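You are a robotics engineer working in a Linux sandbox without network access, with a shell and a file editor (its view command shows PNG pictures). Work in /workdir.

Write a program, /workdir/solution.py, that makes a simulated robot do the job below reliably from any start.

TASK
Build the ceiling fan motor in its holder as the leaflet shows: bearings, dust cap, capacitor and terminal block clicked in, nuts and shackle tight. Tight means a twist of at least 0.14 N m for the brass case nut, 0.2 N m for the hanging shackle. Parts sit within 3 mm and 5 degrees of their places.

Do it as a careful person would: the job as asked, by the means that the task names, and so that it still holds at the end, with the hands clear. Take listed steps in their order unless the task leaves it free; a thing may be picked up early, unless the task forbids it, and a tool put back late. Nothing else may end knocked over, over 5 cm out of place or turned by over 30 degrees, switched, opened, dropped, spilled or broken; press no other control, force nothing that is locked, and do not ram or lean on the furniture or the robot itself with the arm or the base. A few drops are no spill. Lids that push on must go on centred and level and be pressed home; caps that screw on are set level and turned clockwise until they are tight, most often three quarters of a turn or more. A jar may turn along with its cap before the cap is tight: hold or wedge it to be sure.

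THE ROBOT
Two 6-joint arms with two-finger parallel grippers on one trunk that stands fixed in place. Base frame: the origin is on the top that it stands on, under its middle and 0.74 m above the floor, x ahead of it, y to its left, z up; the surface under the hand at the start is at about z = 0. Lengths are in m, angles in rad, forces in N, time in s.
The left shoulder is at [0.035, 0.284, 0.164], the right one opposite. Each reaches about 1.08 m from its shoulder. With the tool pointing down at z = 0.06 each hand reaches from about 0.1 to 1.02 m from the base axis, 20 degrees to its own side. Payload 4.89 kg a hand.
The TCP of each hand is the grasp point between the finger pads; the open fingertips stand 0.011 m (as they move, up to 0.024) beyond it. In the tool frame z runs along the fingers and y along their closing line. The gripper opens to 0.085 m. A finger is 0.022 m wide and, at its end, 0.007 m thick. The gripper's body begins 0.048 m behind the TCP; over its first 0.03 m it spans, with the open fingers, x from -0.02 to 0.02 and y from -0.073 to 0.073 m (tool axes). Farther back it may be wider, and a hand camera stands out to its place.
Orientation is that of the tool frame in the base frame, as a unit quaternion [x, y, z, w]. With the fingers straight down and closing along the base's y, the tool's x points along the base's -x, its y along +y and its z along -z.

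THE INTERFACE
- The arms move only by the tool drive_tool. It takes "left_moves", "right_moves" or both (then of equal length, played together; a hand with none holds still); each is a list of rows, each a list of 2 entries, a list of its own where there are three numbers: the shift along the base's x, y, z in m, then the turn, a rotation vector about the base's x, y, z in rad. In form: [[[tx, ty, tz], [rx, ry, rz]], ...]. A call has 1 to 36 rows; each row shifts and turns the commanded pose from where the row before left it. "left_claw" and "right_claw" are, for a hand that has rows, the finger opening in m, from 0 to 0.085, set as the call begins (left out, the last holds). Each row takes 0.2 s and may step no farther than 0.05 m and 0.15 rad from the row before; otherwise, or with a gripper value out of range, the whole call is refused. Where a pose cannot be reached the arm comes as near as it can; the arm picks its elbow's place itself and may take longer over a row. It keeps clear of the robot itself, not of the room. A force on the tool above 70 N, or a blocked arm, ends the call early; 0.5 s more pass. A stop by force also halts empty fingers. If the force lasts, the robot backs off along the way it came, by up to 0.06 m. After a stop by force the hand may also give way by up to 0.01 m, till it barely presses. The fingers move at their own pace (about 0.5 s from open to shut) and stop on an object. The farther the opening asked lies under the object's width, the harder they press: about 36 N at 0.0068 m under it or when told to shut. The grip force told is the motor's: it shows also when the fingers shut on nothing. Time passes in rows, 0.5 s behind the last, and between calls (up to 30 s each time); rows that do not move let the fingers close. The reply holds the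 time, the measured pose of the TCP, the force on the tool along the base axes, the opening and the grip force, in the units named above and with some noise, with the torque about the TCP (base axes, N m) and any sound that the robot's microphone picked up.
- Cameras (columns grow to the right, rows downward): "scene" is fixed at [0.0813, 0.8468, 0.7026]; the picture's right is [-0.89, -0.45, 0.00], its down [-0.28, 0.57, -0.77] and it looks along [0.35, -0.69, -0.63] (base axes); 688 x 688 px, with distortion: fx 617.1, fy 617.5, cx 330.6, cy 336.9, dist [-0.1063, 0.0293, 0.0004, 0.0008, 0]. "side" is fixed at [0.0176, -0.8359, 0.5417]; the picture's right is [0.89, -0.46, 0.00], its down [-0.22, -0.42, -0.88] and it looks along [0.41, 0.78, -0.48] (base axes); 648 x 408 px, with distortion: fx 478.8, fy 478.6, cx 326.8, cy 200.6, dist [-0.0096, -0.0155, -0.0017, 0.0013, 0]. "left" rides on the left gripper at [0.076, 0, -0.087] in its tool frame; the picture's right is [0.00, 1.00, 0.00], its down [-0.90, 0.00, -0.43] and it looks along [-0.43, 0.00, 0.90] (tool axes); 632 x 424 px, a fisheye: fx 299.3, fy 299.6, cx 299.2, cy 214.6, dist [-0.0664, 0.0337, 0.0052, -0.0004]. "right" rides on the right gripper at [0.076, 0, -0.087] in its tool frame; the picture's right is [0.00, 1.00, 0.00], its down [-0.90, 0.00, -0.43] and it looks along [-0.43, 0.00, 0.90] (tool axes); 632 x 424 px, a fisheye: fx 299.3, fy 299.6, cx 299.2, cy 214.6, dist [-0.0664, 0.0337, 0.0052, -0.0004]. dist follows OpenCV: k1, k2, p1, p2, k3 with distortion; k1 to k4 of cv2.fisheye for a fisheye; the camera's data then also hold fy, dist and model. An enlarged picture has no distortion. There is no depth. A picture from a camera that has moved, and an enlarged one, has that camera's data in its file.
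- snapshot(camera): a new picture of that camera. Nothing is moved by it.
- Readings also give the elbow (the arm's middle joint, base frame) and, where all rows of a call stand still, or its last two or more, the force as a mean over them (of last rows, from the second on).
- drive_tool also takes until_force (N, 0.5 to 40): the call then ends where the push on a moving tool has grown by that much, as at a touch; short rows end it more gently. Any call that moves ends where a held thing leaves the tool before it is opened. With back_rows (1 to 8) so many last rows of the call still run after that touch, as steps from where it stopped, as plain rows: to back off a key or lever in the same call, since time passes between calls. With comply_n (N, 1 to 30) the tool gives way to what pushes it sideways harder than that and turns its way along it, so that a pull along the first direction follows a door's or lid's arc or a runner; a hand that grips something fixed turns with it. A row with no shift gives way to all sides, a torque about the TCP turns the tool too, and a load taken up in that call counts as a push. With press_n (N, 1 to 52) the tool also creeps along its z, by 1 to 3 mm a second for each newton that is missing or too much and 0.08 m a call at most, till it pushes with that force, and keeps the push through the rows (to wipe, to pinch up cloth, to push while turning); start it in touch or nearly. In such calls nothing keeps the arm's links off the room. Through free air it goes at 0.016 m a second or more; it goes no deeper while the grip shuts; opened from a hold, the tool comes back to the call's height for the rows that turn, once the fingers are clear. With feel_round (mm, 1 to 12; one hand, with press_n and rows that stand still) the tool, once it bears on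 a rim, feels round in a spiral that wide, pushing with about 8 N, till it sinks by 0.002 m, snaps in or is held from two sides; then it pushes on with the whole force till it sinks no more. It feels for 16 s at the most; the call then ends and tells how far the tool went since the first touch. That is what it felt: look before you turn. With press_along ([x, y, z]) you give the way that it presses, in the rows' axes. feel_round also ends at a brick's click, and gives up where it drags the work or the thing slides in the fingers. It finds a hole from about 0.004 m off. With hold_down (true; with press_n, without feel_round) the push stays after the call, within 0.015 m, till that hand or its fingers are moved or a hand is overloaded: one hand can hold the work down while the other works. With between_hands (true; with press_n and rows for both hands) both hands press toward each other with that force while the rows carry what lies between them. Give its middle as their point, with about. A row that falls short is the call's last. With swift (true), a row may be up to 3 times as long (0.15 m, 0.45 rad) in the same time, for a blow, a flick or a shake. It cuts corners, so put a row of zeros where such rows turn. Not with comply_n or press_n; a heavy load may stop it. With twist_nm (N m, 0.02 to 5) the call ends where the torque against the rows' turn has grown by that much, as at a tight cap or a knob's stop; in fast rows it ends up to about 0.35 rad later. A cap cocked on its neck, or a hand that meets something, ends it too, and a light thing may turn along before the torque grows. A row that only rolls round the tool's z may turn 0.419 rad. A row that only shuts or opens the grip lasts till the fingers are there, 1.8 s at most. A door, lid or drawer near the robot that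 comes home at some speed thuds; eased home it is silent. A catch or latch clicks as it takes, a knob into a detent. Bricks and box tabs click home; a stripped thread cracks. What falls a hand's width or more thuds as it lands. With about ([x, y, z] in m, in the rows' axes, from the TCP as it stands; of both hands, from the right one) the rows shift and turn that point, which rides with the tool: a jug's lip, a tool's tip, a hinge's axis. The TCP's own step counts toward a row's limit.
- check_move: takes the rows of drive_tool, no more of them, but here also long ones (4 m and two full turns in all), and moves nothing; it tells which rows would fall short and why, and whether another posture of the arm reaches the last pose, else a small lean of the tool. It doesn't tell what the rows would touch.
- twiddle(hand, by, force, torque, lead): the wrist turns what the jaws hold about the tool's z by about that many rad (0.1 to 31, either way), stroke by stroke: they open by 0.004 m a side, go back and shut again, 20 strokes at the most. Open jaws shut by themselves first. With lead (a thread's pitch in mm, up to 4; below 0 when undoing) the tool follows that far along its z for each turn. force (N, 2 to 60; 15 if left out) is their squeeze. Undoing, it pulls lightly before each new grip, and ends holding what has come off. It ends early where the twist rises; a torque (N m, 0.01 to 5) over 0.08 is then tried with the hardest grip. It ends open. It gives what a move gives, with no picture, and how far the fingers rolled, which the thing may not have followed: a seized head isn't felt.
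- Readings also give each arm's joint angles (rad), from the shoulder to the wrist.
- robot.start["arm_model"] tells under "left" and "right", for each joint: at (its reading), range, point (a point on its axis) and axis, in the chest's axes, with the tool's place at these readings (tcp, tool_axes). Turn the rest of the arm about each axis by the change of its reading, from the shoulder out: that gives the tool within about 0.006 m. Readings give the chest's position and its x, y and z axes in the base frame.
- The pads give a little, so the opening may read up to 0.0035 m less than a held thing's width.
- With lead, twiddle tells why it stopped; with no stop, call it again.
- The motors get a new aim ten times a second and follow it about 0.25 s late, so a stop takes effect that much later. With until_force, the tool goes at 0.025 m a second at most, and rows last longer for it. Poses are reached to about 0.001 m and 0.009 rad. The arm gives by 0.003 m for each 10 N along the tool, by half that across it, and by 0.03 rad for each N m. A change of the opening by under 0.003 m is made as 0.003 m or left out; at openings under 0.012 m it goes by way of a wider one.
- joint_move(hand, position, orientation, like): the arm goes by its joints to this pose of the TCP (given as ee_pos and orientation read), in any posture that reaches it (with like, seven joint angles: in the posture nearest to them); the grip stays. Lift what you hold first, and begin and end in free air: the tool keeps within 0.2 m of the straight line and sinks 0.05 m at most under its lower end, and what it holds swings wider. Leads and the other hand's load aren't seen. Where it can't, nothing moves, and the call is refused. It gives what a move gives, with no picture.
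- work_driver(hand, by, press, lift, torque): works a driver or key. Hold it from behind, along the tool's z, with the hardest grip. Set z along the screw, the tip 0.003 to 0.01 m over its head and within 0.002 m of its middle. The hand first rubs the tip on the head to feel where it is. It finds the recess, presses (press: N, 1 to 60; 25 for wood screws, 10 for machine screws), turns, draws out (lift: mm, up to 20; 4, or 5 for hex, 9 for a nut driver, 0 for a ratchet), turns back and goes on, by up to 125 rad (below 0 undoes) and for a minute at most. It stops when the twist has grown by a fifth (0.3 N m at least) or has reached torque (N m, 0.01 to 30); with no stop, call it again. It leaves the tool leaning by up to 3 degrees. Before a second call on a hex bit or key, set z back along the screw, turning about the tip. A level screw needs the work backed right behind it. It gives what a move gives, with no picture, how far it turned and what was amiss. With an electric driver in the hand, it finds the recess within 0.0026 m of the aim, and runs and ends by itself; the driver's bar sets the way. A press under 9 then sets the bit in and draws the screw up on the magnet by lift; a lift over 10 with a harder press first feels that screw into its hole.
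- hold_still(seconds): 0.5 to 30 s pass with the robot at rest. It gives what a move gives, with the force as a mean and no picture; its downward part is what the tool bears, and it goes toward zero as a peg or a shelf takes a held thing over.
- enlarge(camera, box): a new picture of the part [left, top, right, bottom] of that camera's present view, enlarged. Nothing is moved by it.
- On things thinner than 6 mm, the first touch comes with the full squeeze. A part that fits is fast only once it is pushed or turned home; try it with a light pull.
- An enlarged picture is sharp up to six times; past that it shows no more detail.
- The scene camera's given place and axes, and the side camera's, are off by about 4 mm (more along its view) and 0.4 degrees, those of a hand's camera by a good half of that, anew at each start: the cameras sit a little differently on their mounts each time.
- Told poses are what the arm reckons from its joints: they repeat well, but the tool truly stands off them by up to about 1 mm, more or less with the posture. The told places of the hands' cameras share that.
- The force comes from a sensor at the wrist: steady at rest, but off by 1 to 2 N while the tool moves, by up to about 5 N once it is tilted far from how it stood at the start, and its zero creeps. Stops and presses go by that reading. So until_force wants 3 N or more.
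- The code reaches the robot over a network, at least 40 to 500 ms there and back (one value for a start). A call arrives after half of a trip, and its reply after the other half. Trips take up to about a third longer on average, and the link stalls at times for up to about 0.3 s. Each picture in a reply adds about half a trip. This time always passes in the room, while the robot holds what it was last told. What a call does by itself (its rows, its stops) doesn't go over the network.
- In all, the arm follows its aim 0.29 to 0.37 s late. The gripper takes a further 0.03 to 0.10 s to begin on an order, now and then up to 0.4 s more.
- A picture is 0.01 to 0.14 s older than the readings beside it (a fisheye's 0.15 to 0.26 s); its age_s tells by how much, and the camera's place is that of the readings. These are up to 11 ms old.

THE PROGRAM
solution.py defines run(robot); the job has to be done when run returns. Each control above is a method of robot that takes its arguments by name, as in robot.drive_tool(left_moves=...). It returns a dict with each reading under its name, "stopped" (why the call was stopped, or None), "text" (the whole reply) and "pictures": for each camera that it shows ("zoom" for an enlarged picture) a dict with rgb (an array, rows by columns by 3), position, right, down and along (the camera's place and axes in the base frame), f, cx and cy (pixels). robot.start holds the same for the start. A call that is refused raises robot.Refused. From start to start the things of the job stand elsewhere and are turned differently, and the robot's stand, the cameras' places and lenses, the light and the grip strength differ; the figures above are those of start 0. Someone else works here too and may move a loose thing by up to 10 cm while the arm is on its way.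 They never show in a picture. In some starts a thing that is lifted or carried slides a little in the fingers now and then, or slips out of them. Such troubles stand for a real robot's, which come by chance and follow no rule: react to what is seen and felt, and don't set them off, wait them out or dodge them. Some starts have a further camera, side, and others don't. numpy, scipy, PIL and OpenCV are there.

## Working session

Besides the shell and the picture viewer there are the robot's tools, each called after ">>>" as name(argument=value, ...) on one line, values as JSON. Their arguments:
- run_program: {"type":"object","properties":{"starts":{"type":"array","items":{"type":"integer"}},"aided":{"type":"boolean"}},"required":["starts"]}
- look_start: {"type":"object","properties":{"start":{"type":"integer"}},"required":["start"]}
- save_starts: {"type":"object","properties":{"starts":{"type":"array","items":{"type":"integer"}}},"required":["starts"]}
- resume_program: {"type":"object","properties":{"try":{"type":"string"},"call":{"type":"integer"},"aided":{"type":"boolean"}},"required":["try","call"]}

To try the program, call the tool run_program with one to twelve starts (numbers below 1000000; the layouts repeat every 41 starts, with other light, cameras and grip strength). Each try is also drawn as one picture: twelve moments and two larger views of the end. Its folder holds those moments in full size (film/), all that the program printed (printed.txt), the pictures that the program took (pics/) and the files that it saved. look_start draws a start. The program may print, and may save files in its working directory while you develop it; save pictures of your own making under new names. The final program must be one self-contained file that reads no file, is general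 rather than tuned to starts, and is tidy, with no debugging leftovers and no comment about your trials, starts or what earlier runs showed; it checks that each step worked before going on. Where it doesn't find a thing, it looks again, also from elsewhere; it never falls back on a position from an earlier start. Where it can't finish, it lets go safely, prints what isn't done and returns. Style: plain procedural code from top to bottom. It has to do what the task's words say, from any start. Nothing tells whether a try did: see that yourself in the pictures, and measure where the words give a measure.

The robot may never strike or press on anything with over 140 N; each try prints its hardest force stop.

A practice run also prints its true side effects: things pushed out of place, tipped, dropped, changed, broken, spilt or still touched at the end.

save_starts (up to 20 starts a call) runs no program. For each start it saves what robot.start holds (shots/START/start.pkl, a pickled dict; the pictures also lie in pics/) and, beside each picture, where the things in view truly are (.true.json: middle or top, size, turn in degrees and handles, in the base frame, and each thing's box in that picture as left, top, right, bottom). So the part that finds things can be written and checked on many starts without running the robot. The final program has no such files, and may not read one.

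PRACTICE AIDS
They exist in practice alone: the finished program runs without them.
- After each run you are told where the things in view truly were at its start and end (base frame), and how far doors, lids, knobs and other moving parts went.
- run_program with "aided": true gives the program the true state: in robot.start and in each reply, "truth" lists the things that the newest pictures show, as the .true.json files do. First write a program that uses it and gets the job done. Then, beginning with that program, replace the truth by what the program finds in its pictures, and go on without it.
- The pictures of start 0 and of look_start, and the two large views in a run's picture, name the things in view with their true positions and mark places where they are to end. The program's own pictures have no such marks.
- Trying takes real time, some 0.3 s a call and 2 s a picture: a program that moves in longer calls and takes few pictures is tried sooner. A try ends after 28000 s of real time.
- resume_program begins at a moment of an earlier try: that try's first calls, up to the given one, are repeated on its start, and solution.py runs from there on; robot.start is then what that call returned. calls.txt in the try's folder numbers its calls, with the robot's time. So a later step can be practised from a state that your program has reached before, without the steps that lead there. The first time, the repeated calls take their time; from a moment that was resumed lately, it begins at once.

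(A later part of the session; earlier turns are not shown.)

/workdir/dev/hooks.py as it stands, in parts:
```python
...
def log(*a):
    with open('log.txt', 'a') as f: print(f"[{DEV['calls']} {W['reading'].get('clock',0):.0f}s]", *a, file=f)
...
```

>>> run_program(starts=[1,2,3,4,5,6,7,8,9,10,11,12], aided=true)

```text
start 1: the program ran to its end; ended at 2501 s after 1072 calls; force stops 2, the hardest at 71 N; side effects: none; picture: runs/036_start1/film.png
truly, at the start (base frame, m): bright rotor ring middle [0.311, 0.355, 0.01], turned 80.0 degrees; rewound stator middle [0.46, -0.209, 0.082], turned -96.0 degrees; brass spacer middle [0.339, -0.334, 0.01], turned 85.0 degrees; small copper-brown cover middle [0.417, 0.178, 0.019], turned -93.0 degrees; case washer middle [0.427, -0.308, 0.021], turned -89.0 degrees; case washer middle [0.428, -0.354, 0.021], turned -89.0 degrees; case washer middle [0.428, -0.4, 0.021], turned -89.0 degrees; blue carrier plate middle [0.138, -0.017, 0.014], turned 60.0 degrees; black rubber sleeve middle [0.556, -0.421, 0.014], turned 17.0 degrees; copper-brown canopy middle [0.252, 0.205, 0.034], turned 52.0 degrees; red-sealed bearing middle [0.28, -0.309, 0.005], turned 6.0 degrees; brass case nut middle [0.552, -0.324, 0.01], turned -178.0 degrees; brass case nut middle [0.379, -0.471, 0.01], turned -30.0 degrees; brass case nut middle [0.229, -0.309, 0.01], turned 137.0 degrees; blue-sealed bearing middle [0.168, -0.118, 0.006], turned -73.0 degrees; steel dust cap middle [0.487, -0.489, 0.006], turned -68.0 degrees
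truly, at the end (base frame, m): bright rotor ring middle [0.364, -0.02, 0.044], turned -101.0 degrees; rewound stator middle [0.364, -0.02, 0.099], turned 54.0 degrees; brass spacer middle [0.41, -0.202, 0.01], turned 90.0 degrees; small copper-brown cover middle [0.364, -0.021, 0.063], turned 30.0 degrees; case washer middle [0.437, -0.021, 0.05], turned -1.0 degrees; case washer middle [0.327, -0.083, 0.05], turned 71.0 degrees; case washer middle [0.328, 0.043, 0.05], turned 112.0 degrees; blue carrier plate middle [0.364, -0.02, 0.108], turned 118.0 degrees; black rubber sleeve middle [0.364, -0.02, 0.136], turned -128.0 degrees; copper-brown canopy middle [0.364, -0.021, 0.129], turned 139.0 degrees; red-sealed bearing middle [0.364, -0.02, 0.026], turned 57.0 degrees; brass case nut middle [0.328, 0.043, 0.065], turned 135.0 degrees; brass case nut middle [0.437, -0.021, 0.065], turned 68.0 degrees; brass case nut middle [0.327, -0.083, 0.065], turned -93.0 degrees; blue-sealed bearing middle [0.364, -0.02, 0.08], turned -2.0 degrees; steel dust cap middle [0.364, -0.021, 0.083], turned 44.0 degrees

start 2: the program ran to its end; ended at 1811 s after 723 calls; force stops 0; side effects: none; picture: runs/036_start2/film.png
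truly, at the start (base frame, m): bright rotor ring middle [0.592, 0.391, 0.01], turned 19.0 degrees; rewound stator middle [0.395, -0.197, 0.082], turned -91.0 degrees; brass spacer middle [0.151, -0.223, 0.01], turned -53.0 degrees; small copper-brown cover middle [0.401, 0.198, 0.019], turned -103.0 degrees; case washer middle [0.435, -0.295, 0.021], turned -90.0 degrees; case washer middle [0.435, -0.341, 0.021], turned -90.0 degrees; case washer middle [0.435, -0.387, 0.021], turned -90.0 degrees; blue carrier plate middle [0.444, 0.365, 0.014], turned -161.0 degrees; black rubber sleeve middle [0.567, -0.337, 0.014], turned -31.0 degrees; copper-brown canopy middle [0.15, 0.023, 0.034], turned -16.0 degrees; red-sealed bearing middle [0.484, 0.022, 0.005], turned -47.0 degrees; brass case nut middle [0.112, -0.17, 0.01], turned -14.0 degrees; brass case nut middle [0.244, -0.052, 0.01], turned 119.0 degrees; brass case nut middle [0.313, -0.272, 0.01], turned -32.0 degrees; blue-sealed bearing middle [0.157, -0.143, 0.006], turned 17.0 degrees; steel dust cap middle [0.118, -0.25, 0.006], turned -179.0 degrees
truly, at the end (base frame, m): bright rotor ring middle [0.365, -0.02, 0.044], turned 4.0 degrees; rewound stator middle [0.365, -0.021, 0.099], turned 10.0 degrees; brass spacer middle [0.365, -0.02, 0.067], turned -104.0 degrees; small copper-brown cover middle [0.365, -0.02, 0.063], turned 150.0 degrees; case washer middle [0.438, -0.021, 0.05], turned 1.0 degrees; case washer middle [0.329, -0.084, 0.05], turned 59.0 degrees; case washer middle [0.329, 0.043, 0.05], turned 113.0 degrees; blue carrier plate middle [0.365, -0.021, 0.108], turned -171.0 degrees; black rubber sleeve middle [0.365, -0.021, 0.135], turned 133.0 degrees; copper-brown canopy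 middle [0.365, -0.021, 0.128], turned 1.0 degrees; red-sealed bearing middle [0.365, -0.021, 0.026], turned -31.0 degrees; brass case nut middle [0.112, -0.17, 0.01], turned -14.0 degrees; brass case nut middle [0.244, -0.052, 0.01], turned 119.0 degrees; brass case nut middle [0.336, -0.184, 0.01], turned 29.0 degrees; blue-sealed bearing middle [0.365, -0.02, 0.08], turned 93.0 degrees; steel dust cap middle [0.365, -0.02, 0.083], turned 128.0 degrees

start 3: the program ran to its end; ended at 2205 s after 932 calls; force stops 0; side effects: none; picture: runs/036_start3/film.png
truly, at the start (base frame, m): bright rotor ring middle [0.564, 0.387, 0.01], turned 50.0 degrees; rewound stator middle [0.436, -0.203, 0.082], turned -107.0 degrees; brass spacer middle [0.234, -0.273, 0.007], turned 39.0 degrees; small copper-brown cover middle [0.425, 0.176, 0.019], turned -94.0 degrees; case washer middle [0.404, -0.345, 0.021], turned -68.0 degrees; case washer middle [0.421, -0.388, 0.021], turned -68.0 degrees; case washer middle [0.439, -0.43, 0.021], turned -68.0 degrees; blue carrier plate middle [0.31, 0.378, 0.014], turned 90.0 degrees; black rubber sleeve middle [0.574, -0.282, 0.014], turned 176.0 degrees; copper-brown canopy middle [0.114, 0.095, 0.034], turned 40.0 degrees; red-sealed bearing middle [0.314, -0.153, 0.005], turned -13.0 degrees; brass case nut middle [0.24, -0.161, 0.01], turned 173.0 degrees; brass case nut middle [0.335, -0.206, 0.01], turned 156.0 degrees; brass case nut middle [0.399, -0.479, 0.022], turned -83.0 degrees; blue-sealed bearing middle [0.267, -0.305, 0.006], turned 126.0 degrees; steel dust cap middle [0.216, -0.06, 0.006], turned -51.0 degrees
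truly, at the end (base frame, m): bright rotor ring middle [0.365, -0.021, 0.044], turned 1.0 degrees; rewound stator middle [0.365, -0.021, 0.099], turned -29.0 degrees; brass spacer middle [0.364, -0.02, 0.067], turned 69.0 degrees; small copper-brown cover middle [0.365, -0.02, 0.063], turned 150.0 degrees; case washer middle [0.327, -0.083, 0.05], turned 70.0 degrees; case washer middle [0.438, -0.021, 0.05], turned -179.0 degrees; blue carrier plate middle [0.364, -0.021, 0.108], turned -48.0 degrees; black rubber sleeve middle [0.364, -0.021, 0.135], turned -126.0 degrees; copper-brown canopy middle [0.364, -0.021, 0.128], turned 41.0 degrees; red-sealed bearing middle [0.365, -0.021, 0.026], turned 130.0 degrees; brass case nut middle [0.327, -0.083, 0.065], turned 6.0 degrees; brass case nut middle [0.438, -0.022, 0.065], turned 27.0 degrees; brass case nut middle [0.329, 0.043, 0.065], turned -123.0 degrees; blue-sealed bearing middle [0.365, -0.021, 0.08], turned 98.0 degrees; steel dust cap middle [0.216, -0.06, 0.006], turned -51.0 degrees; white can capacitor middle [0.381, -0.039, 0.118], turned -50.0 degrees

start 4: the program ran to its end; ended at 193 s after 73 calls; force stops 0; side effects: none; picture: runs/036_start4/film.png
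truly, at the start (base frame, m): bright rotor ring middle [0.533, 0.332, 0.01], turned 109.0 degrees; rewound stator middle [0.407, -0.244, 0.082], turned -78.0 degrees; brass spacer middle [0.213, -0.484, 0.007], turned 25.0 degrees; small copper-brown cover middle [0.383, 0.138, 0.019], turned -89.0 degrees; case washer middle [0.375, -0.347, 0.021], turned -91.0 degrees; case washer middle [0.374, -0.393, 0.021], turned -91.0 degrees; case washer middle [0.374, -0.439, 0.021], turned -91.0 degrees; blue carrier plate middle [0.245, 0.229, 0.014], turned 88.0 degrees; black rubber sleeve middle [0.213, -0.353, 0.014], turned 167.0 degrees; copper-brown canopy middle [0.143, 0.087, 0.034], turned -116.0 degrees; red-sealed bearing middle [0.437, -0.076, 0.005], turned 63.0 degrees; brass case nut middle [0.404, -0.508, 0.01], turned -173.0 degrees; brass case nut middle [0.284, -0.264, 0.01], turned 165.0 degrees; brass case nut middle [0.487, -0.438, 0.01], turned -125.0 degrees; blue-sealed bearing middle [0.265, -0.379, 0.006], turned 54.0 degrees; steel dust cap middle [0.184, -0.077, 0.006], turned -179.0 degrees
truly, at the end (base frame, m): bright rotor ring middle [0.533, 0.332, 0.01], turned 109.0 degrees; rewound stator middle [0.407, -0.244, 0.082], turned -78.0 degrees; brass spacer middle [0.213, -0.484, 0.007], turned 25.0 degrees; small copper-brown cover middle [0.383, 0.138, 0.019], turned -89.0 degrees; case washer middle [0.375, -0.347, 0.021], turned -91.0 degrees; case washer middle [0.374, -0.393, 0.021], turned -91.0 degrees; case washer middle [0.374, -0.439, 0.021], turned -91.0 degrees; blue carrier plate middle [0.245, 0.229, 0.014], turned 88.0 degrees; black rubber sleeve middle [0.213, -0.353, 0.014], turned 167.0 degrees; copper-brown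 canopy middle [0.143, 0.087, 0.034], turned -116.0 degrees; red-sealed bearing middle [0.437, -0.076, 0.005], turned 63.0 degrees; brass case nut middle [0.404, -0.508, 0.01], turned -173.0 degrees; brass case nut middle [0.284, -0.264, 0.01], turned 165.0 degrees; brass case nut middle [0.487, -0.438, 0.01], turned -125.0 degrees; blue-sealed bearing middle [0.265, -0.379, 0.006], turned 54.0 degrees; steel dust cap middle [0.184, -0.077, 0.006], turned -179.0 degrees

start 5: the program ran to its end; ended at 203 s after 73 calls; force stops 0; side effects: none; picture: runs/036_start5/film.png
truly, at the start (base frame, m): bright rotor ring middle [0.588, 0.284, 0.01], turned -86.0 degrees; rewound stator middle [0.167, -0.17, 0.078], turned 51.0 degrees; brass spacer middle [0.511, -0.494, 0.019], turned -15.0 degrees; small copper-brown cover middle [0.397, 0.121, 0.019], turned -92.0 degrees; case washer middle [0.464, -0.403, 0.021], turned -97.0 degrees; case washer middle [0.459, -0.449, 0.021], turned -97.0 degrees; case washer middle [0.454, -0.495, 0.021], turned -97.0 degrees; blue carrier plate middle [0.243, 0.17, 0.014], turned -60.0 degrees; black rubber sleeve middle [0.515, -0.562, 0.014], turned 108.0 degrees; copper-brown canopy middle [0.168, 0.039, 0.034], turned -7.0 degrees; red-sealed bearing middle [0.328, -0.297, 0.005], turned 105.0 degrees; brass case nut middle [0.25, -0.406, 0.01], turned 52.0 degrees; brass case nut middle [0.276, -0.293, 0.01], turned -178.0 degrees; brass case nut middle [0.576, -0.479, 0.01], turned -152.0 degrees; blue-sealed bearing middle [0.192, -0.514, 0.006], turned 44.0 degrees; steel dust cap middle [0.331, -0.409, 0.006], turned -66.0 degrees
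truly, at the end (base frame, m): bright rotor ring middle [0.588, 0.284, 0.01], turned -86.0 degrees; rewound stator middle [0.167, -0.17, 0.078], turned 51.0 degrees; brass spacer middle [0.511, -0.494, 0.019], turned -15.0 degrees; small copper-brown cover middle [0.397, 0.121, 0.019], turned -92.0 degrees; case washer middle [0.464, -0.403, 0.021], turned -97.0 degrees; case washer middle [0.459, -0.449, 0.021], turned -97.0 degrees; case washer middle [0.454, -0.495, 0.021], turned -97.0 degrees; blue carrier plate middle [0.243, 0.17, 0.014], turned -60.0 degrees; black rubber sleeve middle [0.515, -0.562, 0.014], turned 108.0 degrees; copper-brown canopy middle [0.168, 0.039, 0.034], turned -7.0 degrees; red-sealed bearing middle [0.328, -0.297, 0.005], turned 105.0 degrees; brass case nut middle [0.25, -0.406, 0.01], turned 52.0 degrees; brass case nut middle [0.276, -0.293, 0.01], turned -178.0 degrees; brass case nut middle [0.576, -0.479, 0.01], turned -152.0 degrees; blue-sealed bearing middle [0.192, -0.514, 0.006], turned 44.0 degrees; steel dust cap middle [0.331, -0.409, 0.006], turned -66.0 degrees

start 6: the program ran to its end; ended at 202 s after 73 calls; force stops 0; side effects: none; picture: runs/036_start6/film.png
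truly, at the start (base frame, m): bright rotor ring middle [0.444, 0.241, 0.01], turned -177.0 degrees; rewound stator middle [0.402, -0.279, 0.082], turned -83.0 degrees; brass spacer middle [0.356, -0.584, 0.007], turned 108.0 degrees; small copper-brown cover middle [0.39, 0.08, 0.019], turned -90.0 degrees; case washer middle [0.35, -0.423, 0.021], turned -93.0 degrees; case washer middle [0.348, -0.469, 0.021], turned -93.0 degrees; case washer middle [0.345, -0.515, 0.021], turned -93.0 degrees; blue carrier plate middle [0.281, 0.263, 0.014], turned -82.0 degrees; black rubber sleeve middle [0.207, -0.388, 0.014], turned 153.0 degrees; copper-brown canopy middle [0.142, 0.07, 0.034], turned 79.0 degrees; red-sealed bearing middle [0.226, -0.244, 0.005], turned -8.0 degrees; brass case nut middle [0.198, -0.161, 0.01], turned -8.0 degrees; brass case nut middle [0.322, -0.342, 0.01], turned -58.0 degrees; brass case nut middle [0.279, -0.359, 0.01], turned -87.0 degrees; blue-sealed bearing middle [0.104, -0.026, 0.006], turned -45.0 degrees; steel dust cap middle [0.12, -0.239, 0.006], turned 129.0 degrees
truly, at the end (base frame, m): bright rotor ring middle [0.444, 0.241, 0.01], turned -177.0 degrees; rewound stator middle [0.402, -0.279, 0.082], turned -83.0 degrees; brass spacer middle [0.356, -0.584, 0.007], turned 108.0 degrees; small copper-brown cover middle [0.39, 0.08, 0.019], turned -90.0 degrees; case washer middle [0.35, -0.423, 0.021], turned -93.0 degrees; case washer middle [0.348, -0.469, 0.021], turned -93.0 degrees; case washer middle [0.345, -0.515, 0.021], turned -93.0 degrees; blue carrier plate middle [0.281, 0.263, 0.014], turned -82.0 degrees; black rubber sleeve middle [0.207, -0.388, 0.014], turned 153.0 degrees; copper-brown canopy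 middle [0.142, 0.07, 0.034], turned 79.0 degrees; red-sealed bearing middle [0.226, -0.244, 0.005], turned -8.0 degrees; brass case nut middle [0.198, -0.161, 0.01], turned -8.0 degrees; brass case nut middle [0.322, -0.342, 0.01], turned -58.0 degrees; brass case nut middle [0.279, -0.359, 0.01], turned -87.0 degrees; blue-sealed bearing middle [0.104, -0.026, 0.006], turned -45.0 degrees; steel dust cap middle [0.12, -0.239, 0.006], turned 129.0 degrees

start 7: the program ran to its end; ended at 1881 s after 843 calls; force stops 0; side effects: none; picture: runs/036_start7/film.png
truly, at the start (base frame, m): bright rotor ring middle [0.538, 0.366, 0.01], turned 84.0 degrees; rewound stator middle [0.16, -0.062, 0.078], turned -77.0 degrees; brass spacer middle [0.172, -0.169, 0.011], turned -8.0 degrees; small copper-brown cover middle [0.44, 0.18, 0.019], turned -90.0 degrees; case washer middle [0.432, -0.308, 0.021], turned -87.0 degrees; case washer middle [0.435, -0.354, 0.021], turned -87.0 degrees; case washer middle [0.437, -0.399, 0.021], turned -87.0 degrees; blue carrier plate middle [0.392, 0.349, 0.014], turned 169.0 degrees; black rubber sleeve middle [0.529, -0.297, 0.014], turned -132.0 degrees; copper-brown canopy middle [0.176, 0.073, 0.034], turned 29.0 degrees; red-sealed bearing middle [0.197, -0.159, 0.005], turned -54.0 degrees; brass case nut middle [0.374, -0.422, 0.022], turned 169.0 degrees; brass case nut middle [0.362, -0.166, 0.01], turned -65.0 degrees; brass case nut middle [0.584, -0.35, 0.014], turned -154.0 degrees; blue-sealed bearing middle [0.619, -0.333, 0.006], turned 14.0 degrees; steel dust cap middle [0.151, -0.294, 0.006], turned -19.0 degrees
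truly, at the end (base frame, m): bright rotor ring middle [0.365, -0.02, 0.044], turned -59.0 degrees; rewound stator middle [0.365, -0.019, 0.099], turned -80.0 degrees; brass spacer middle [0.365, -0.019, 0.067], turned -31.0 degrees; small copper-brown cover middle [0.365, -0.02, 0.063], turned 29.0 degrees; case washer middle [0.438, -0.021, 0.05], turned -8.0 degrees; case washer middle [0.327, -0.081, 0.05], turned 64.0 degrees; case washer middle [0.33, 0.045, 0.05], turned 118.0 degrees; blue carrier plate middle [0.365, -0.019, 0.108], turned -147.0 degrees; black rubber sleeve middle [0.365, -0.02, 0.135], turned -42.0 degrees; copper-brown canopy middle [0.365, -0.019, 0.129], turned 151.0 degrees; red-sealed bearing middle [0.365, -0.019, 0.026], turned -2.0 degrees; brass case nut middle [0.327, -0.082, 0.065], turned -121.0 degrees; brass case nut middle [0.438, -0.021, 0.065], turned 63.0 degrees; brass case nut middle [0.33, 0.045, 0.065], turned -156.0 degrees; blue-sealed bearing middle [0.365, -0.02, 0.08], turned -174.0 degrees; steel dust cap middle [0.365, -0.02, 0.082], turned -11.0 degrees

start 8: the program ran to its end; ended at 197 s after 79 calls; force stops 0; side effects: none; picture: runs/036_start8/film.png
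truly, at the start (base frame, m): bright rotor ring middle [0.42, 0.26, 0.01], turned 85.0 degrees; rewound stator middle [0.44, -0.299, 0.082], turned -84.0 degrees; brass spacer middle [0.243, -0.432, 0.007], turned 81.0 degrees; small copper-brown cover middle [0.419, 0.087, 0.019], turned -98.0 degrees; case washer middle [0.434, -0.407, 0.021], turned -88.0 degrees; case washer middle [0.435, -0.453, 0.021], turned -88.0 degrees; case washer middle [0.437, -0.499, 0.021], turned -88.0 degrees; blue carrier plate middle [0.241, 0.164, 0.014], turned -105.0 degrees; black rubber sleeve middle [0.183, -0.376, 0.026], turned -85.0 degrees; copper-brown canopy middle [0.193, 0.022, 0.034], turned 139.0 degrees; red-sealed bearing middle [0.181, -0.173, 0.005], turned -40.0 degrees; brass case nut middle [0.482, -0.212, 0.01], turned -7.0 degrees; brass case nut middle [0.216, -0.092, 0.014], turned -11.0 degrees; brass case nut middle [0.225, -0.246, 0.01], turned -167.0 degrees; blue-sealed bearing middle [0.193, -0.081, 0.006], turned 57.0 degrees; steel dust cap middle [0.182, -0.396, 0.006], turned -106.0 degrees
truly, at the end (base frame, m): bright rotor ring middle [0.42, 0.26, 0.01], turned 85.0 degrees; rewound stator middle [0.44, -0.299, 0.082], turned -84.0 degrees; brass spacer middle [0.243, -0.432, 0.007], turned 81.0 degrees; small copper-brown cover middle [0.419, 0.087, 0.019], turned -98.0 degrees; case washer middle [0.434, -0.407, 0.021], turned -88.0 degrees; case washer middle [0.435, -0.453, 0.021], turned -88.0 degrees; case washer middle [0.437, -0.499, 0.021], turned -88.0 degrees; blue carrier plate middle [0.241, 0.164, 0.014], turned -105.0 degrees; black rubber sleeve middle [0.183, -0.376, 0.026], turned -85.0 degrees; copper-brown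 canopy middle [0.193, 0.022, 0.034], turned 139.0 degrees; red-sealed bearing middle [0.181, -0.173, 0.005], turned -40.0 degrees; brass case nut middle [0.482, -0.212, 0.01], turned -7.0 degrees; brass case nut middle [0.216, -0.092, 0.014], turned -11.0 degrees; brass case nut middle [0.225, -0.246, 0.01], turned -167.0 degrees; blue-sealed bearing middle [0.193, -0.081, 0.006], turned 57.0 degrees; steel dust cap middle [0.182, -0.396, 0.006], turned -106.0 degrees

start 9: the program ran to its end; ended at 86 s after 38 calls; force stops 0; side effects: none; picture: runs/036_start9/film.png
truly, at the start (base frame, m): bright rotor ring middle [0.551, 0.431, 0.01], turned 164.0 degrees; rewound stator middle [0.408, -0.129, 0.082], turned -88.0 degrees; brass spacer middle [0.419, -0.044, 0.007], turned -78.0 degrees; small copper-brown cover middle [0.39, 0.23, 0.019], turned -90.0 degrees; case washer middle [0.388, -0.246, 0.021], turned -90.0 degrees; case washer middle [0.388, -0.292, 0.021], turned -90.0 degrees; case washer middle [0.388, -0.338, 0.021], turned -90.0 degrees; blue carrier plate middle [0.341, 0.406, 0.014], turned -100.0 degrees; black rubber sleeve middle [0.296, -0.25, 0.009], turned 99.0 degrees; copper-brown canopy middle [0.23, 0.273, 0.034], turned 92.0 degrees; red-sealed bearing middle [0.11, -0.001, 0.005], turned 149.0 degrees; brass case nut middle [0.561, -0.244, 0.01], turned 34.0 degrees; brass case nut middle [0.415, -0.403, 0.01], turned 92.0 degrees; brass case nut middle [0.216, -0.371, 0.01], turned 55.0 degrees; blue-sealed bearing middle [0.515, -0.271, 0.006], turned 136.0 degrees; steel dust cap middle [0.103, -0.072, 0.006], turned -28.0 degrees
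truly, at the end (base frame, m): bright rotor ring middle [0.551, 0.431, 0.01], turned 164.0 degrees; rewound stator middle [0.408, -0.129, 0.082], turned -88.0 degrees; brass spacer middle [0.419, -0.044, 0.007], turned -78.0 degrees; small copper-brown cover middle [0.39, 0.23, 0.019], turned -90.0 degrees; case washer middle [0.388, -0.246, 0.021], turned -90.0 degrees; case washer middle [0.388, -0.292, 0.021], turned -90.0 degrees; case washer middle [0.388, -0.338, 0.021], turned -90.0 degrees; blue carrier plate middle [0.341, 0.406, 0.014], turned -100.0 degrees; black rubber sleeve middle [0.296, -0.25, 0.009], turned 99.0 degrees; copper-brown canopy middle [0.23, 0.273, 0.034], turned 92.0 degrees; red-sealed bearing middle [0.11, -0.001, 0.005], turned 149.0 degrees; brass case nut middle [0.561, -0.244, 0.01], turned 34.0 degrees; brass case nut middle [0.415, -0.403, 0.01], turned 92.0 degrees; brass case nut middle [0.216, -0.371, 0.01], turned 55.0 degrees; blue-sealed bearing middle [0.515, -0.271, 0.006], turned 136.0 degrees; steel dust cap middle [0.103, -0.072, 0.006], turned -28.0 degrees

start 10: the program ran to its end; ended at 227 s after 73 calls; force stops 0; side effects: none; picture: runs/036_start10/film.png
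truly, at the start (base frame, m): bright rotor ring middle [0.545, 0.374, 0.01], turned 106.0 degrees; rewound stator middle [0.383, -0.182, 0.082], turned -85.0 degrees; brass spacer middle [0.194, -0.153, 0.007], turned 0.0 degrees; small copper-brown cover middle [0.355, 0.215, 0.019], turned -95.0 degrees; case washer middle [0.374, -0.307, 0.021], turned -92.0 degrees; case washer middle [0.373, -0.353, 0.021], turned -92.0 degrees; case washer middle [0.371, -0.399, 0.021], turned -92.0 degrees; blue carrier plate middle [0.155, 0.188, 0.014], turned 12.0 degrees; black rubber sleeve middle [0.196, -0.187, 0.014], turned -88.0 degrees; copper-brown canopy middle [0.148, -0.03, 0.034], turned -58.0 degrees; red-sealed bearing middle [0.374, -0.494, 0.005], turned 126.0 degrees; brass case nut middle [0.144, -0.148, 0.022], turned 40.0 degrees; brass case nut middle [0.453, -0.361, 0.01], turned -25.0 degrees; brass case nut middle [0.286, -0.25, 0.01], turned 125.0 degrees; blue-sealed bearing middle [0.568, -0.282, 0.006], turned -151.0 degrees; steel dust cap middle [0.127, -0.154, 0.006], turned -139.0 degrees
truly, at the end (base frame, m): bright rotor ring middle [0.545, 0.374, 0.01], turned 106.0 degrees; rewound stator middle [0.383, -0.182, 0.082], turned -85.0 degrees; brass spacer middle [0.194, -0.153, 0.007], turned 0.0 degrees; small copper-brown cover middle [0.355, 0.215, 0.019], turned -95.0 degrees; case washer middle [0.374, -0.307, 0.021], turned -92.0 degrees; case washer middle [0.373, -0.353, 0.021], turned -92.0 degrees; case washer middle [0.371, -0.399, 0.021], turned -92.0 degrees; blue carrier plate middle [0.155, 0.188, 0.014], turned 12.0 degrees; black rubber sleeve middle [0.196, -0.187, 0.014], turned -88.0 degrees; copper-brown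 canopy middle [0.148, -0.03, 0.034], turned -58.0 degrees; red-sealed bearing middle [0.374, -0.494, 0.005], turned 126.0 degrees; brass case nut middle [0.144, -0.148, 0.022], turned 40.0 degrees; brass case nut middle [0.453, -0.361, 0.01], turned -25.0 degrees; brass case nut middle [0.286, -0.25, 0.01], turned 125.0 degrees; blue-sealed bearing middle [0.568, -0.282, 0.006], turned -151.0 degrees; steel dust cap middle [0.127, -0.154, 0.006], turned -139.0 degrees

start 11: the program ran to its end; ended at 1192 s after 529 calls; force stops 0; side effects: none; picture: runs/036_start11/film.png
truly, at the start (base frame, m): bright rotor ring middle [0.502, 0.369, 0.01], turned -1.0 degrees; rewound stator middle [0.447, -0.206, 0.082], turned -81.0 degrees; brass spacer middle [0.313, -0.344, 0.007], turned 33.0 degrees; small copper-brown cover middle [0.43, 0.182, 0.019], turned -90.0 degrees; case washer middle [0.439, -0.32, 0.021], turned -89.0 degrees; case washer middle [0.44, -0.366, 0.021], turned -89.0 degrees; case washer middle [0.441, -0.412, 0.021], turned -89.0 degrees; blue carrier plate middle [0.219, 0.334, 0.014], turned 26.0 degrees; black rubber sleeve middle [0.251, -0.451, 0.014], turned -119.0 degrees; copper-brown canopy middle [0.275, 0.152, 0.034], turned -89.0 degrees; red-sealed bearing middle [0.485, -0.023, 0.005], turned 33.0 degrees; brass case nut middle [0.356, -0.336, 0.01], turned -174.0 degrees; brass case nut middle [0.354, -0.393, 0.01], turned 160.0 degrees; brass case nut middle [0.556, -0.383, 0.01], turned -109.0 degrees; blue-sealed bearing middle [0.483, -0.081, 0.006], turned 180.0 degrees; steel dust cap middle [0.186, -0.081, 0.006], turned 43.0 degrees
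truly, at the end (base frame, m): bright rotor ring middle [0.379, -0.019, 0.055], turned -83.0 degrees; rewound stator middle [0.366, -0.02, 0.109], turned 42.0 degrees; brass spacer middle [0.374, -0.02, 0.077], turned 51.0 degrees; small copper-brown cover middle [0.375, -0.02, 0.073], turned 144.0 degrees; case washer middle [0.337, -0.079, 0.05], turned -138.0 degrees; case washer middle [0.349, 0.047, 0.054], turned 108.0 degrees; case washer middle [0.448, -0.027, 0.079], turned 169.0 degrees; blue carrier plate middle [0.219, 0.334, 0.014], turned 26.0 degrees; black rubber sleeve middle [0.251, -0.451, 0.014], turned -119.0 degrees; copper-brown canopy middle [0.275, 0.152, 0.034], turned -89.0 degrees; red-sealed bearing middle [0.384, -0.019, 0.038], turned 34.0 degrees; brass case nut middle [0.444, -0.026, 0.098], turned 64.0 degrees; brass case nut middle [0.354, -0.393, 0.01], turned 160.0 degrees; brass case nut middle [0.556, -0.383, 0.01], turned -109.0 degrees; blue-sealed bearing middle [0.476, -0.068, 0.006], turned 180.0 degrees; steel dust cap middle [0.186, -0.081, 0.006], turned 43.0 degrees

start 12: the program ran to its end; ended at 2403 s after 1007 calls; force stops 0; side effects: none; picture: runs/036_start12/film.png
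truly, at the start (base frame, m): bright rotor ring middle [0.615, 0.302, 0.01], turned 158.0 degrees; rewound stator middle [0.463, -0.197, 0.082], turned -89.0 degrees; brass spacer middle [0.452, -0.465, 0.007], turned -14.0 degrees; small copper-brown cover middle [0.425, 0.207, 0.019], turned -81.0 degrees; case washer middle [0.438, -0.309, 0.021], turned -90.0 degrees; case washer middle [0.438, -0.355, 0.021], turned -90.0 degrees; case washer middle [0.438, -0.401, 0.021], turned -90.0 degrees; blue carrier plate middle [0.324, 0.384, 0.014], turned 93.0 degrees; black rubber sleeve middle [0.288, -0.371, 0.014], turned 154.0 degrees; copper-brown canopy middle [0.141, 0.116, 0.034], turned 39.0 degrees; red-sealed bearing middle [0.096, -0.297, 0.005], turned -27.0 degrees; brass case nut middle [0.279, -0.235, 0.01], turned 47.0 degrees; brass case nut middle [0.34, -0.177, 0.01], turned -65.0 degrees; brass case nut middle [0.37, -0.342, 0.022], turned -171.0 degrees; blue-sealed bearing middle [0.168, -0.09, 0.006], turned 180.0 degrees; steel dust cap middle [0.6, -0.333, 0.006], turned 88.0 degrees
truly, at the end (base frame, m): bright rotor ring middle [0.365, -0.022, 0.044], turned -170.0 degrees; rewound stator middle [0.365, -0.022, 0.099], turned 94.0 degrees; brass spacer middle [0.365, -0.022, 0.067], turned 139.0 degrees; small copper-brown cover middle [0.365, -0.021, 0.063], turned -90.0 degrees; case washer middle [0.438, -0.021, 0.05], turned 180.0 degrees; case washer middle [0.329, -0.084, 0.05], turned 60.0 degrees; case washer middle [0.328, 0.042, 0.05], turned 95.0 degrees; blue carrier plate middle [0.365, -0.022, 0.108], turned -176.0 degrees; black rubber sleeve middle [0.365, -0.022, 0.136], turned 149.0 degrees; copper-brown canopy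 middle [0.364, -0.022, 0.129], turned -17.0 degrees; brass case nut middle [0.438, -0.021, 0.065], turned 4.0 degrees; brass case nut middle [0.329, -0.085, 0.065], turned -135.0 degrees; brass case nut middle [0.328, 0.042, 0.065], turned -160.0 degrees; blue-sealed bearing middle [0.365, -0.021, 0.08], turned -87.0 degrees; steel dust cap middle [0.365, -0.021, 0.082], turned -93.0 degrees; white can capacitor middle [0.34, -0.023, 0.118], turned 131.0 degrees
```

```bash
cd /workdir; tail -3 /tmp/mem.txt; sort -k2 -n /tmp/mem.txt | tail -1
for s in 4 5 6 8 9 10; do echo "== $s"; egrep -v "checkpoint|^  |^Trace|^$" runs/036_start$s/log.txt | cut -c1-170 | head -5; done
```

```text
12:56:43 1451 2532 0.01
12:58:43 1065 2918 0.00
13:00:43 359 3625 0.00
12:10:42 2749 1235 1.19
== 4
[25 64s] TROUBLE no clear way for the left hand
[49 129s] TROUBLE no clear way for the left hand
[73 193s] TROUBLE no clear way for the left hand
[73 193s] FATAL Traceback (most recent call last):
<run_path>.Lost: no clear way for the left hand
== 5
[25 68s] TROUBLE no clear way for the left hand
[49 135s] TROUBLE no clear way for the left hand
[73 203s] TROUBLE no clear way for the left hand
[73 203s] FATAL Traceback (most recent call last):
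<run_path>.Lost: no clear way for the left hand
== 6
[25 69s] TROUBLE no clear way for the left hand
[49 135s] TROUBLE no clear way for the left hand
[73 202s] TROUBLE no clear way for the left hand
[73 202s] FATAL Traceback (most recent call last):
<run_path>.Lost: no clear way for the left hand
== 8
[27 66s] TROUBLE no clear way for the left hand
[53 132s] TROUBLE no clear way for the left hand
[79 197s] TROUBLE no clear way for the left hand
[79 197s] FATAL Traceback (most recent call last):
<run_path>.Lost: no clear way for the left hand
== 9
[14 34s] TROUBLE no clear way for the right hand
[26 60s] TROUBLE no clear way for the right hand
[38 86s] TROUBLE no clear way for the right hand
[38 86s] FATAL Traceback (most recent call last):
<run_path>.Lost: no clear way for the right hand
== 10
[25 76s] TROUBLE no clear way for the left hand
[49 150s] TROUBLE no clear way for the left hand
[73 226s] TROUBLE no clear way for the left hand
[73 226s] FATAL Traceback (most recent call last):
<run_path>.Lost: no clear way for the left hand
```

```bash
cd /workdir; for s in 1 2 3 7 11 12; do echo "== $s"; egrep "TROUBLE|NOT HOME|GAVE|BUG|FATAL|lacks|unfitted|END|found again|NOT THERE|thud|Error" runs/036_start$s/log.txt | cut -c1-130; grep checkpoint runs/036_start$s/log.txt | tail -1; done
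```

```text
== 1
[50 122s] survey lacks []
[170 376s] TROUBLE the fingers met something at the spacer
[178 394s] TROUBLE the fingers met something at the spacer
[186 405s] TROUBLE the fingers met something at the spacer
[194 422s] TROUBLE the fingers met something at the spacer
[194 422s] GAVE UP spacer the fingers met something at the spacer
[302 665s] inspect nut -> NOT THERE p099 0.72 [228.9, -309.7, 9.6] moved 0.0 tilt 90.1 true-est [35.1, 64.7, 0.4]
[539 1283s] found again nut 0.74 [263.7, -245.2, 9.7]
[740 1767s] TROUBLE no clear way for the right hand
[785 1869s] TROUBLE the terminal block does not click in
[822 1937s] TROUBLE the terminal block does not click in
[857 2002s] TROUBLE the terminal block does not click in
[858 2006s] GAVE UP terminal block the terminal block does not click in
[899 2096s] TROUBLE the place for the sleeve cannot be made out
[921 2138s] TROUBLE the fingers missed the sleeve
[1070 2490s] unfitted ['spacer', 'terminal block']
[1072 2501s] END
[1070 2490s] == checkpoint shackle real 3076s cpu 104s
== 2
[50 137s] survey lacks []
[91 247s] TROUBLE no clear way for the left hand
[303 766s] TROUBLE the fingers met something at the nut
[311 783s] TROUBLE the fingers met something at the nut
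[319 799s] TROUBLE the fingers met something at the nut
[327 815s] TROUBLE the fingers met something at the nut
[327 815s] GAVE UP nut the fingers met something at the nut
[335 831s] TROUBLE the fingers met something at the nut
[343 848s] TROUBLE the fingers met something at the nut
[351 865s] TROUBLE the fingers met something at the nut
[359 882s] TROUBLE the fingers met something at the nut
[359 882s] GAVE UP nut the fingers met something at the nut
[367 898s] TROUBLE the fingers met something at the nut
[375 914s] TROUBLE the fingers met something at the nut
[383 931s] TROUBLE the fingers met something at the nut
[391 947s] TROUBLE the fingers met something at the nut
[391 947s] GAVE UP nut the fingers met something at the nut
[401 967s] TROUBLE the blue bearing has been moved
[405 973s] inspect blue bearing -> NOT THERE p140 0.89 [157.3, -142.8, 5.5] moved 0.0 tilt 0.0 true-est [-52.3, 34.8, 0.5]
[409 987s] found again blue bearing 0.91 [104.2, -108.0, 5.5]
[721 1799s] unfitted ['nut', 'nut', 'nut']
[723 1811s] END
[721 1799s] == checkpoint shackle real 2033s cpu 109s
== 3
[50 123s] survey lacks []
[95 238s] TROUBLE the rotor ring has left the fingers
[100 250s] found again rotor ring 0.89 [555.9, 391.0, 10.3]
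[612 1480s] TROUBLE the place for the dust cap cannot be made out
[620 1492s] TROUBLE the place for the dust cap cannot be made out
[628 1504s] TROUBLE the place for the dust cap cannot be made out
[636 1515s] TROUBLE the place for the dust cap cannot be made out
[636 1515s] GAVE UP dust cap the place for the dust cap cannot be made out
[813 1895s] TROUBLE the canopy has left the fingers
[818 1910s] found again canopy 0.74 [126.4, 105.3, 35.4]
[842 1955s] NOT HOME
[930 2194s] unfitted ['dust cap']
[932 2205s] END
[930 2194s] == checkpoint shackle real 2934s cpu 92s
== 7
[50 117s] survey lacks []
[803 1783s] NOT HOME
[824 1833s] TROUBLE the shackle has been moved
[830 1847s] TROUBLE the shackle has been moved
[836 1862s] TROUBLE the shackle has been moved
[842 1877s] TROUBLE the shackle has been moved
[842 1877s] GAVE UP shackle the shackle has been moved
[842 1877s] unfitted ['shackle']
[843 1881s] END
[842 1877s] == checkpoint recovered real 2093s cpu 92s
== 11
[52 135s] survey lacks []
[108 269s] NOT HOME
[302 765s] TROUBLE drive_tool was refused: row 1 steps farther than a row can; nothing moved
[317 791s] TROUBLE the left hand stopped on its way: None
[333 816s] TROUBLE the nut has been moved
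[341 829s] TROUBLE the place for the nut cannot be made out
[341 829s] GAVE UP nut the place for the nut cannot be made out
[349 842s] TROUBLE the place for the nut cannot be made out
[357 854s] TROUBLE the place for the nut cannot be made out
[365 866s] TROUBLE the place for the nut cannot be made out
[373 878s] TROUBLE the place for the nut cannot be made out
[373 878s] GAVE UP nut the place for the nut cannot be made out
[381 891s] TROUBLE the place for the nut cannot be made out
[389 903s] TROUBLE the place for the nut cannot be made out
[397 915s] TROUBLE the place for the nut cannot be made out
[405 928s] TROUBLE the place for the nut cannot be made out
[405 928s] GAVE UP nut the place for the nut cannot be made out
[432 1009s] TROUBLE the blue bearing does not go in
[447 1044s] TROUBLE no clear way for the right hand
[455 1058s] TROUBLE the place for the blue bearing cannot be made out
[463 1072s] TROUBLE the place for the blue bearing cannot be made out
[463 1072s] GAVE UP blue bearing the place for the blue bearing cannot be made out
[471 1084s] TROUBLE the place for the dust cap cannot be made out
[479 1098s] TROUBLE the place for the dust cap cannot be made out
[487 1111s] TROUBLE the place for the dust cap cannot be made out
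[495 1124s] TROUBLE the place for the dust cap cannot be made out
[495 1124s] GAVE UP dust cap the place for the dust cap cannot be made out
[504 1142s] TROUBLE the place for the carrier plate cannot be made out
[512 1157s] TROUBLE the place for the carrier plate cannot be made out
[520 1172s] TROUBLE the place for the carrier plate cannot be made out
[528 1186s] TROUBLE the place for the carrier plate cannot be made out
[528 1186s] GAVE UP carrier plate the place for the carrier plate cannot be made out
[528 1186s] unfitted ['nut', 'nut', 'nut', 'blue bearing', 'dust cap', 'carrier plate', 'terminal block', 'capacitor', 'sleeve', '
[529 1192s] END
[528 1186s] == checkpoint recovered real 1231s cpu 82s
== 12
[50 121s] survey lacks []
[61 172s]    drive_tool {} -> ['heard: thud', 'stopped in row 8 (right hand): the held thing left the tool; the commanded pose is 
[61 172s] TROUBLE the right hand stopped on its way: stopped in row 8 (right hand): the held thing left the tool; the commanded po
[64 180s] found again red bearing 0.93 [180.6, -171.3, 4.9]
[137 326s] TROUBLE the right hand stopped on its way: stopped in row 4 (right hand): the held thing left the tool; the commanded p
[142 339s] found again stator 0.36 [462.2, -194.0, 77.9]
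[145 352s] found again stator 0.39 [465.7, -192.0, 77.7]
[150 368s] found again stator 0.38 [468.9, -207.0, 77.7]
[159 388s] found again stator 0.36 [462.2, -194.0, 77.9]
[338 798s] TROUBLE the fingers met something at the nut
[348 822s] TROUBLE the nut has left the fingers
[578 1400s] found again nut 0.62 [375.6, -200.0, 9.7]
[841 2018s] TROUBLE the capacitor does not click in
[1005 2392s] unfitted []
[1007 2403s] END
[1005 2392s] == checkpoint shackle real 3166s cpu 112s
```

```bash
cd /workdir; cat > dev/lg.sh <<'EOF'
#!/bin/bash
# lg.sh dir from to [width]: log lines between two call numbers
awk -v a=$2 -v b=$3 '{n=substr($1,2)+0} /^\[/ && n>=a && n<=b' /workdir/runs/$1/log.txt | grep -v "checkpoint\|   slid" | sed 's/; the commanded pose is now the measured one//; s/drive_tool //; s/, /,/g' | cut -c1-${4:-190}
EOF
chmod +x dev/lg.sh; dev/lg.sh 036_start1 140 180; echo; dev/lg.sh 036_start2 283 312; echo;  dev/lg.sh 036_start12 318 350
```

```text
[141 328s] slid to 21.6 [-0.5  0.3 -5.7]
[147 334s] sight stator p049 0.53 [0.1,-0.4,-1.2] [0.1,-0.2,0.1]
[147 334s]     true-est [-0.0,0.7,0.4]
[151 340s] inspect spacer -> spacer p051 0.85 [338.6,-333.9,10.7] moved 0.8 tilt 90.0 true-est [0.4,-0.1,-0.7]
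[151 340s] located spacer 51 0.85 [338.6,-333.9,10.7] 90.0
[151 340s] move spacer ['right',0,90] 4.06 [417.0,-200.0,10.7]
[153 345s] hover spacer p053 0.81 0.83 search [-0.5,-0.5,0.0] fit [-0.2,-0.5,-0.0] [-0.0,-0.2,-0.2]
[155 350s] gripped [-0.1,0.6,-0.2] width 21.2 21.4 32.6 [-0.3  0.  -0.8]
[158 354s] in hand p054 0.78 0.77 1 [0.0,-0.1,0.0] [0.0,-0.0,0.0]
[160 358s] set down 11.2
[166 366s] inspect spacer -> spacer p055 0.82 [409.8,-201.8,10.7] moved 1.8 tilt 90.0 true-est [0.2,-0.2,-0.7]
[166 366s] located spacer 55 0.82 [409.8,-201.8,10.7] 90.0
[166 366s] move spacer ['right',0,0] 3.94 [346.5,-193.9,10.7]
[168 372s] hover spacer p057 0.8 0.8 search [-0.5,-0.5,0.0] fit [-0.4,-0.3,0.0] [-0.0,-0.0,-0.2]
[170 376s] TROUBLE the fingers met something at the spacer
[174 380s] inspect spacer -> spacer p058 0.83 [409.6,-201.5,10.6] moved 0.6 tilt 90.0 true-est [0.4,-0.5,-0.6]
[174 380s] located spacer 58 0.83 [409.6,-201.5,10.6] 90.0
[174 380s] move spacer ['right',0,0] 3.94 [346.5,-193.9,10.6]
[176 390s] hover spacer p060 0.84 0.86 search [-0.5,0.0,0.0] fit [-0.1,-0.3,0.1] [-0.0,0.0,0.2]
[178 394s] TROUBLE the fingers met something at the spacer

[283 718s] inspect nut -> nut p095 0.72 [312.4,-271.8,9.8] moved 0.7 tilt 90.0 true-est [0.6,-0.2,0.2]
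[283 718s] located nut 95 0.72 [312.4,-271.8,9.8] 90.0
[283 718s] move nut ['right',0,0] 3.96 [328.0,-172.9,9.8]
[285 726s] hover nut p097 0.64 0.68 search [0.0,0.0,0.0] fit [-0.1,0.2,0.0] [-0.1,0.1,0.2]
[288 734s] gripped [-1.3,-0.1,-0.6] width 28.1 28.0 34.8 [ 0.7 -0.1  0.6]
[291 739s] in hand p098 0.62 0.74 1 [-0.5,-0.1,-0.4] [-0.1,0.0,0.2]
[293 744s] set down 14.7
[299 753s] inspect nut -> nut p099 0.69 [335.2,-183.6,9.8] moved 1.4 tilt 90.0 true-est [0.8,-0.4,0.2]
[299 753s] located nut 99 0.69 [335.2,-183.6,9.8] 90.0
[299 753s] move nut ['right',0,60] 1.26 [335.0,-185.0,0.0]
[301 762s] hover nut p101 0.5 0.51 search [0.5,-1.0,0.0] fit [0.4,-0.5,-0.0] [0.0,0.0,-0.1]
[303 766s] TROUBLE the fingers met something at the nut
[307 772s] inspect nut -> nut p102 0.68 [335.6,-183.8,9.8] moved 0.4 tilt 90.0 true-est [0.4,-0.2,0.2]
[307 772s] located nut 102 0.68 [335.6,-183.8,9.8] 90.0
[307 772s] move nut ['right',0,60] 1.24 [335.0,-185.0,0.0]
[309 778s] hover nut p104 0.52 0.52 search [-0.5,-0.5,0.0] fit [-0.4,-0.4,0.0] [0.1,0.0,0.6]
[311 783s] TROUBLE the fingers met something at the nut

[319 758s] gripped [0.3,-0.2,0.1] width 20.0 19.8 44.0 [0.2 0.1 0.3]
[322 764s] in hand p107 0.6 0.7 1 [-0.3,0.7,-0.2] [0.0,-0.0,-0.0]
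[324 768s] set down 15.6
[330 775s] inspect nut -> nut p108 0.47 [410.4,-203.2,-1.9] moved 19.0 tilt 26.3 true-est [-6.4,0.2,15.9]
[330 775s] located nut 108 0.47 [410.4,-203.2,-1.9] 26.3
[330 775s] plan ['right',0,0] 3.43 150.0
[334 785s] sight stud in washer p110 0.75 [-0.9,-1.3,0.0] [0.0,0.0,0.0]
[336 793s] hover nut p112 0.6 0.5 search [-2.5,0.0,0.0] fit [-1.7,-0.1,-0.0] [-0.0,-0.1,-0.1]
[338 798s] TROUBLE the fingers met something at the nut
[342 803s] inspect nut -> nut p113 0.77 [404.2,-202.9,14.0] moved 16.5 tilt 180.0 true-est [-0.2,-0.1,0.0]
[342 803s] located nut 113 0.77 [404.2,-202.9,14.0] 180.0
[342 803s] move nut ['right',0,-130] 4.56 [412.9,-193.0,9.8]
[345 815s] hover nut p115 0.73 0.7 search [-1.5,-1.0,0.0] fit [-0.7,-0.7,-0.0] [0.0,0.1,0.0]
[347 821s] gripped [-0.3,0.0,0.2] width 19.3 19.8 43.8 [-1.4 -1.5  0.9]
[348 822s]    {} -> ['stopped in row 5 (right hand): the held thing left the tool'] [393.4,-202.8,71.4] F [-1.3,-1.2,0.3] M [0.14,-0.08,0.14] w 0.0
[348 822s] TROUBLE the nut has left the fingers
```

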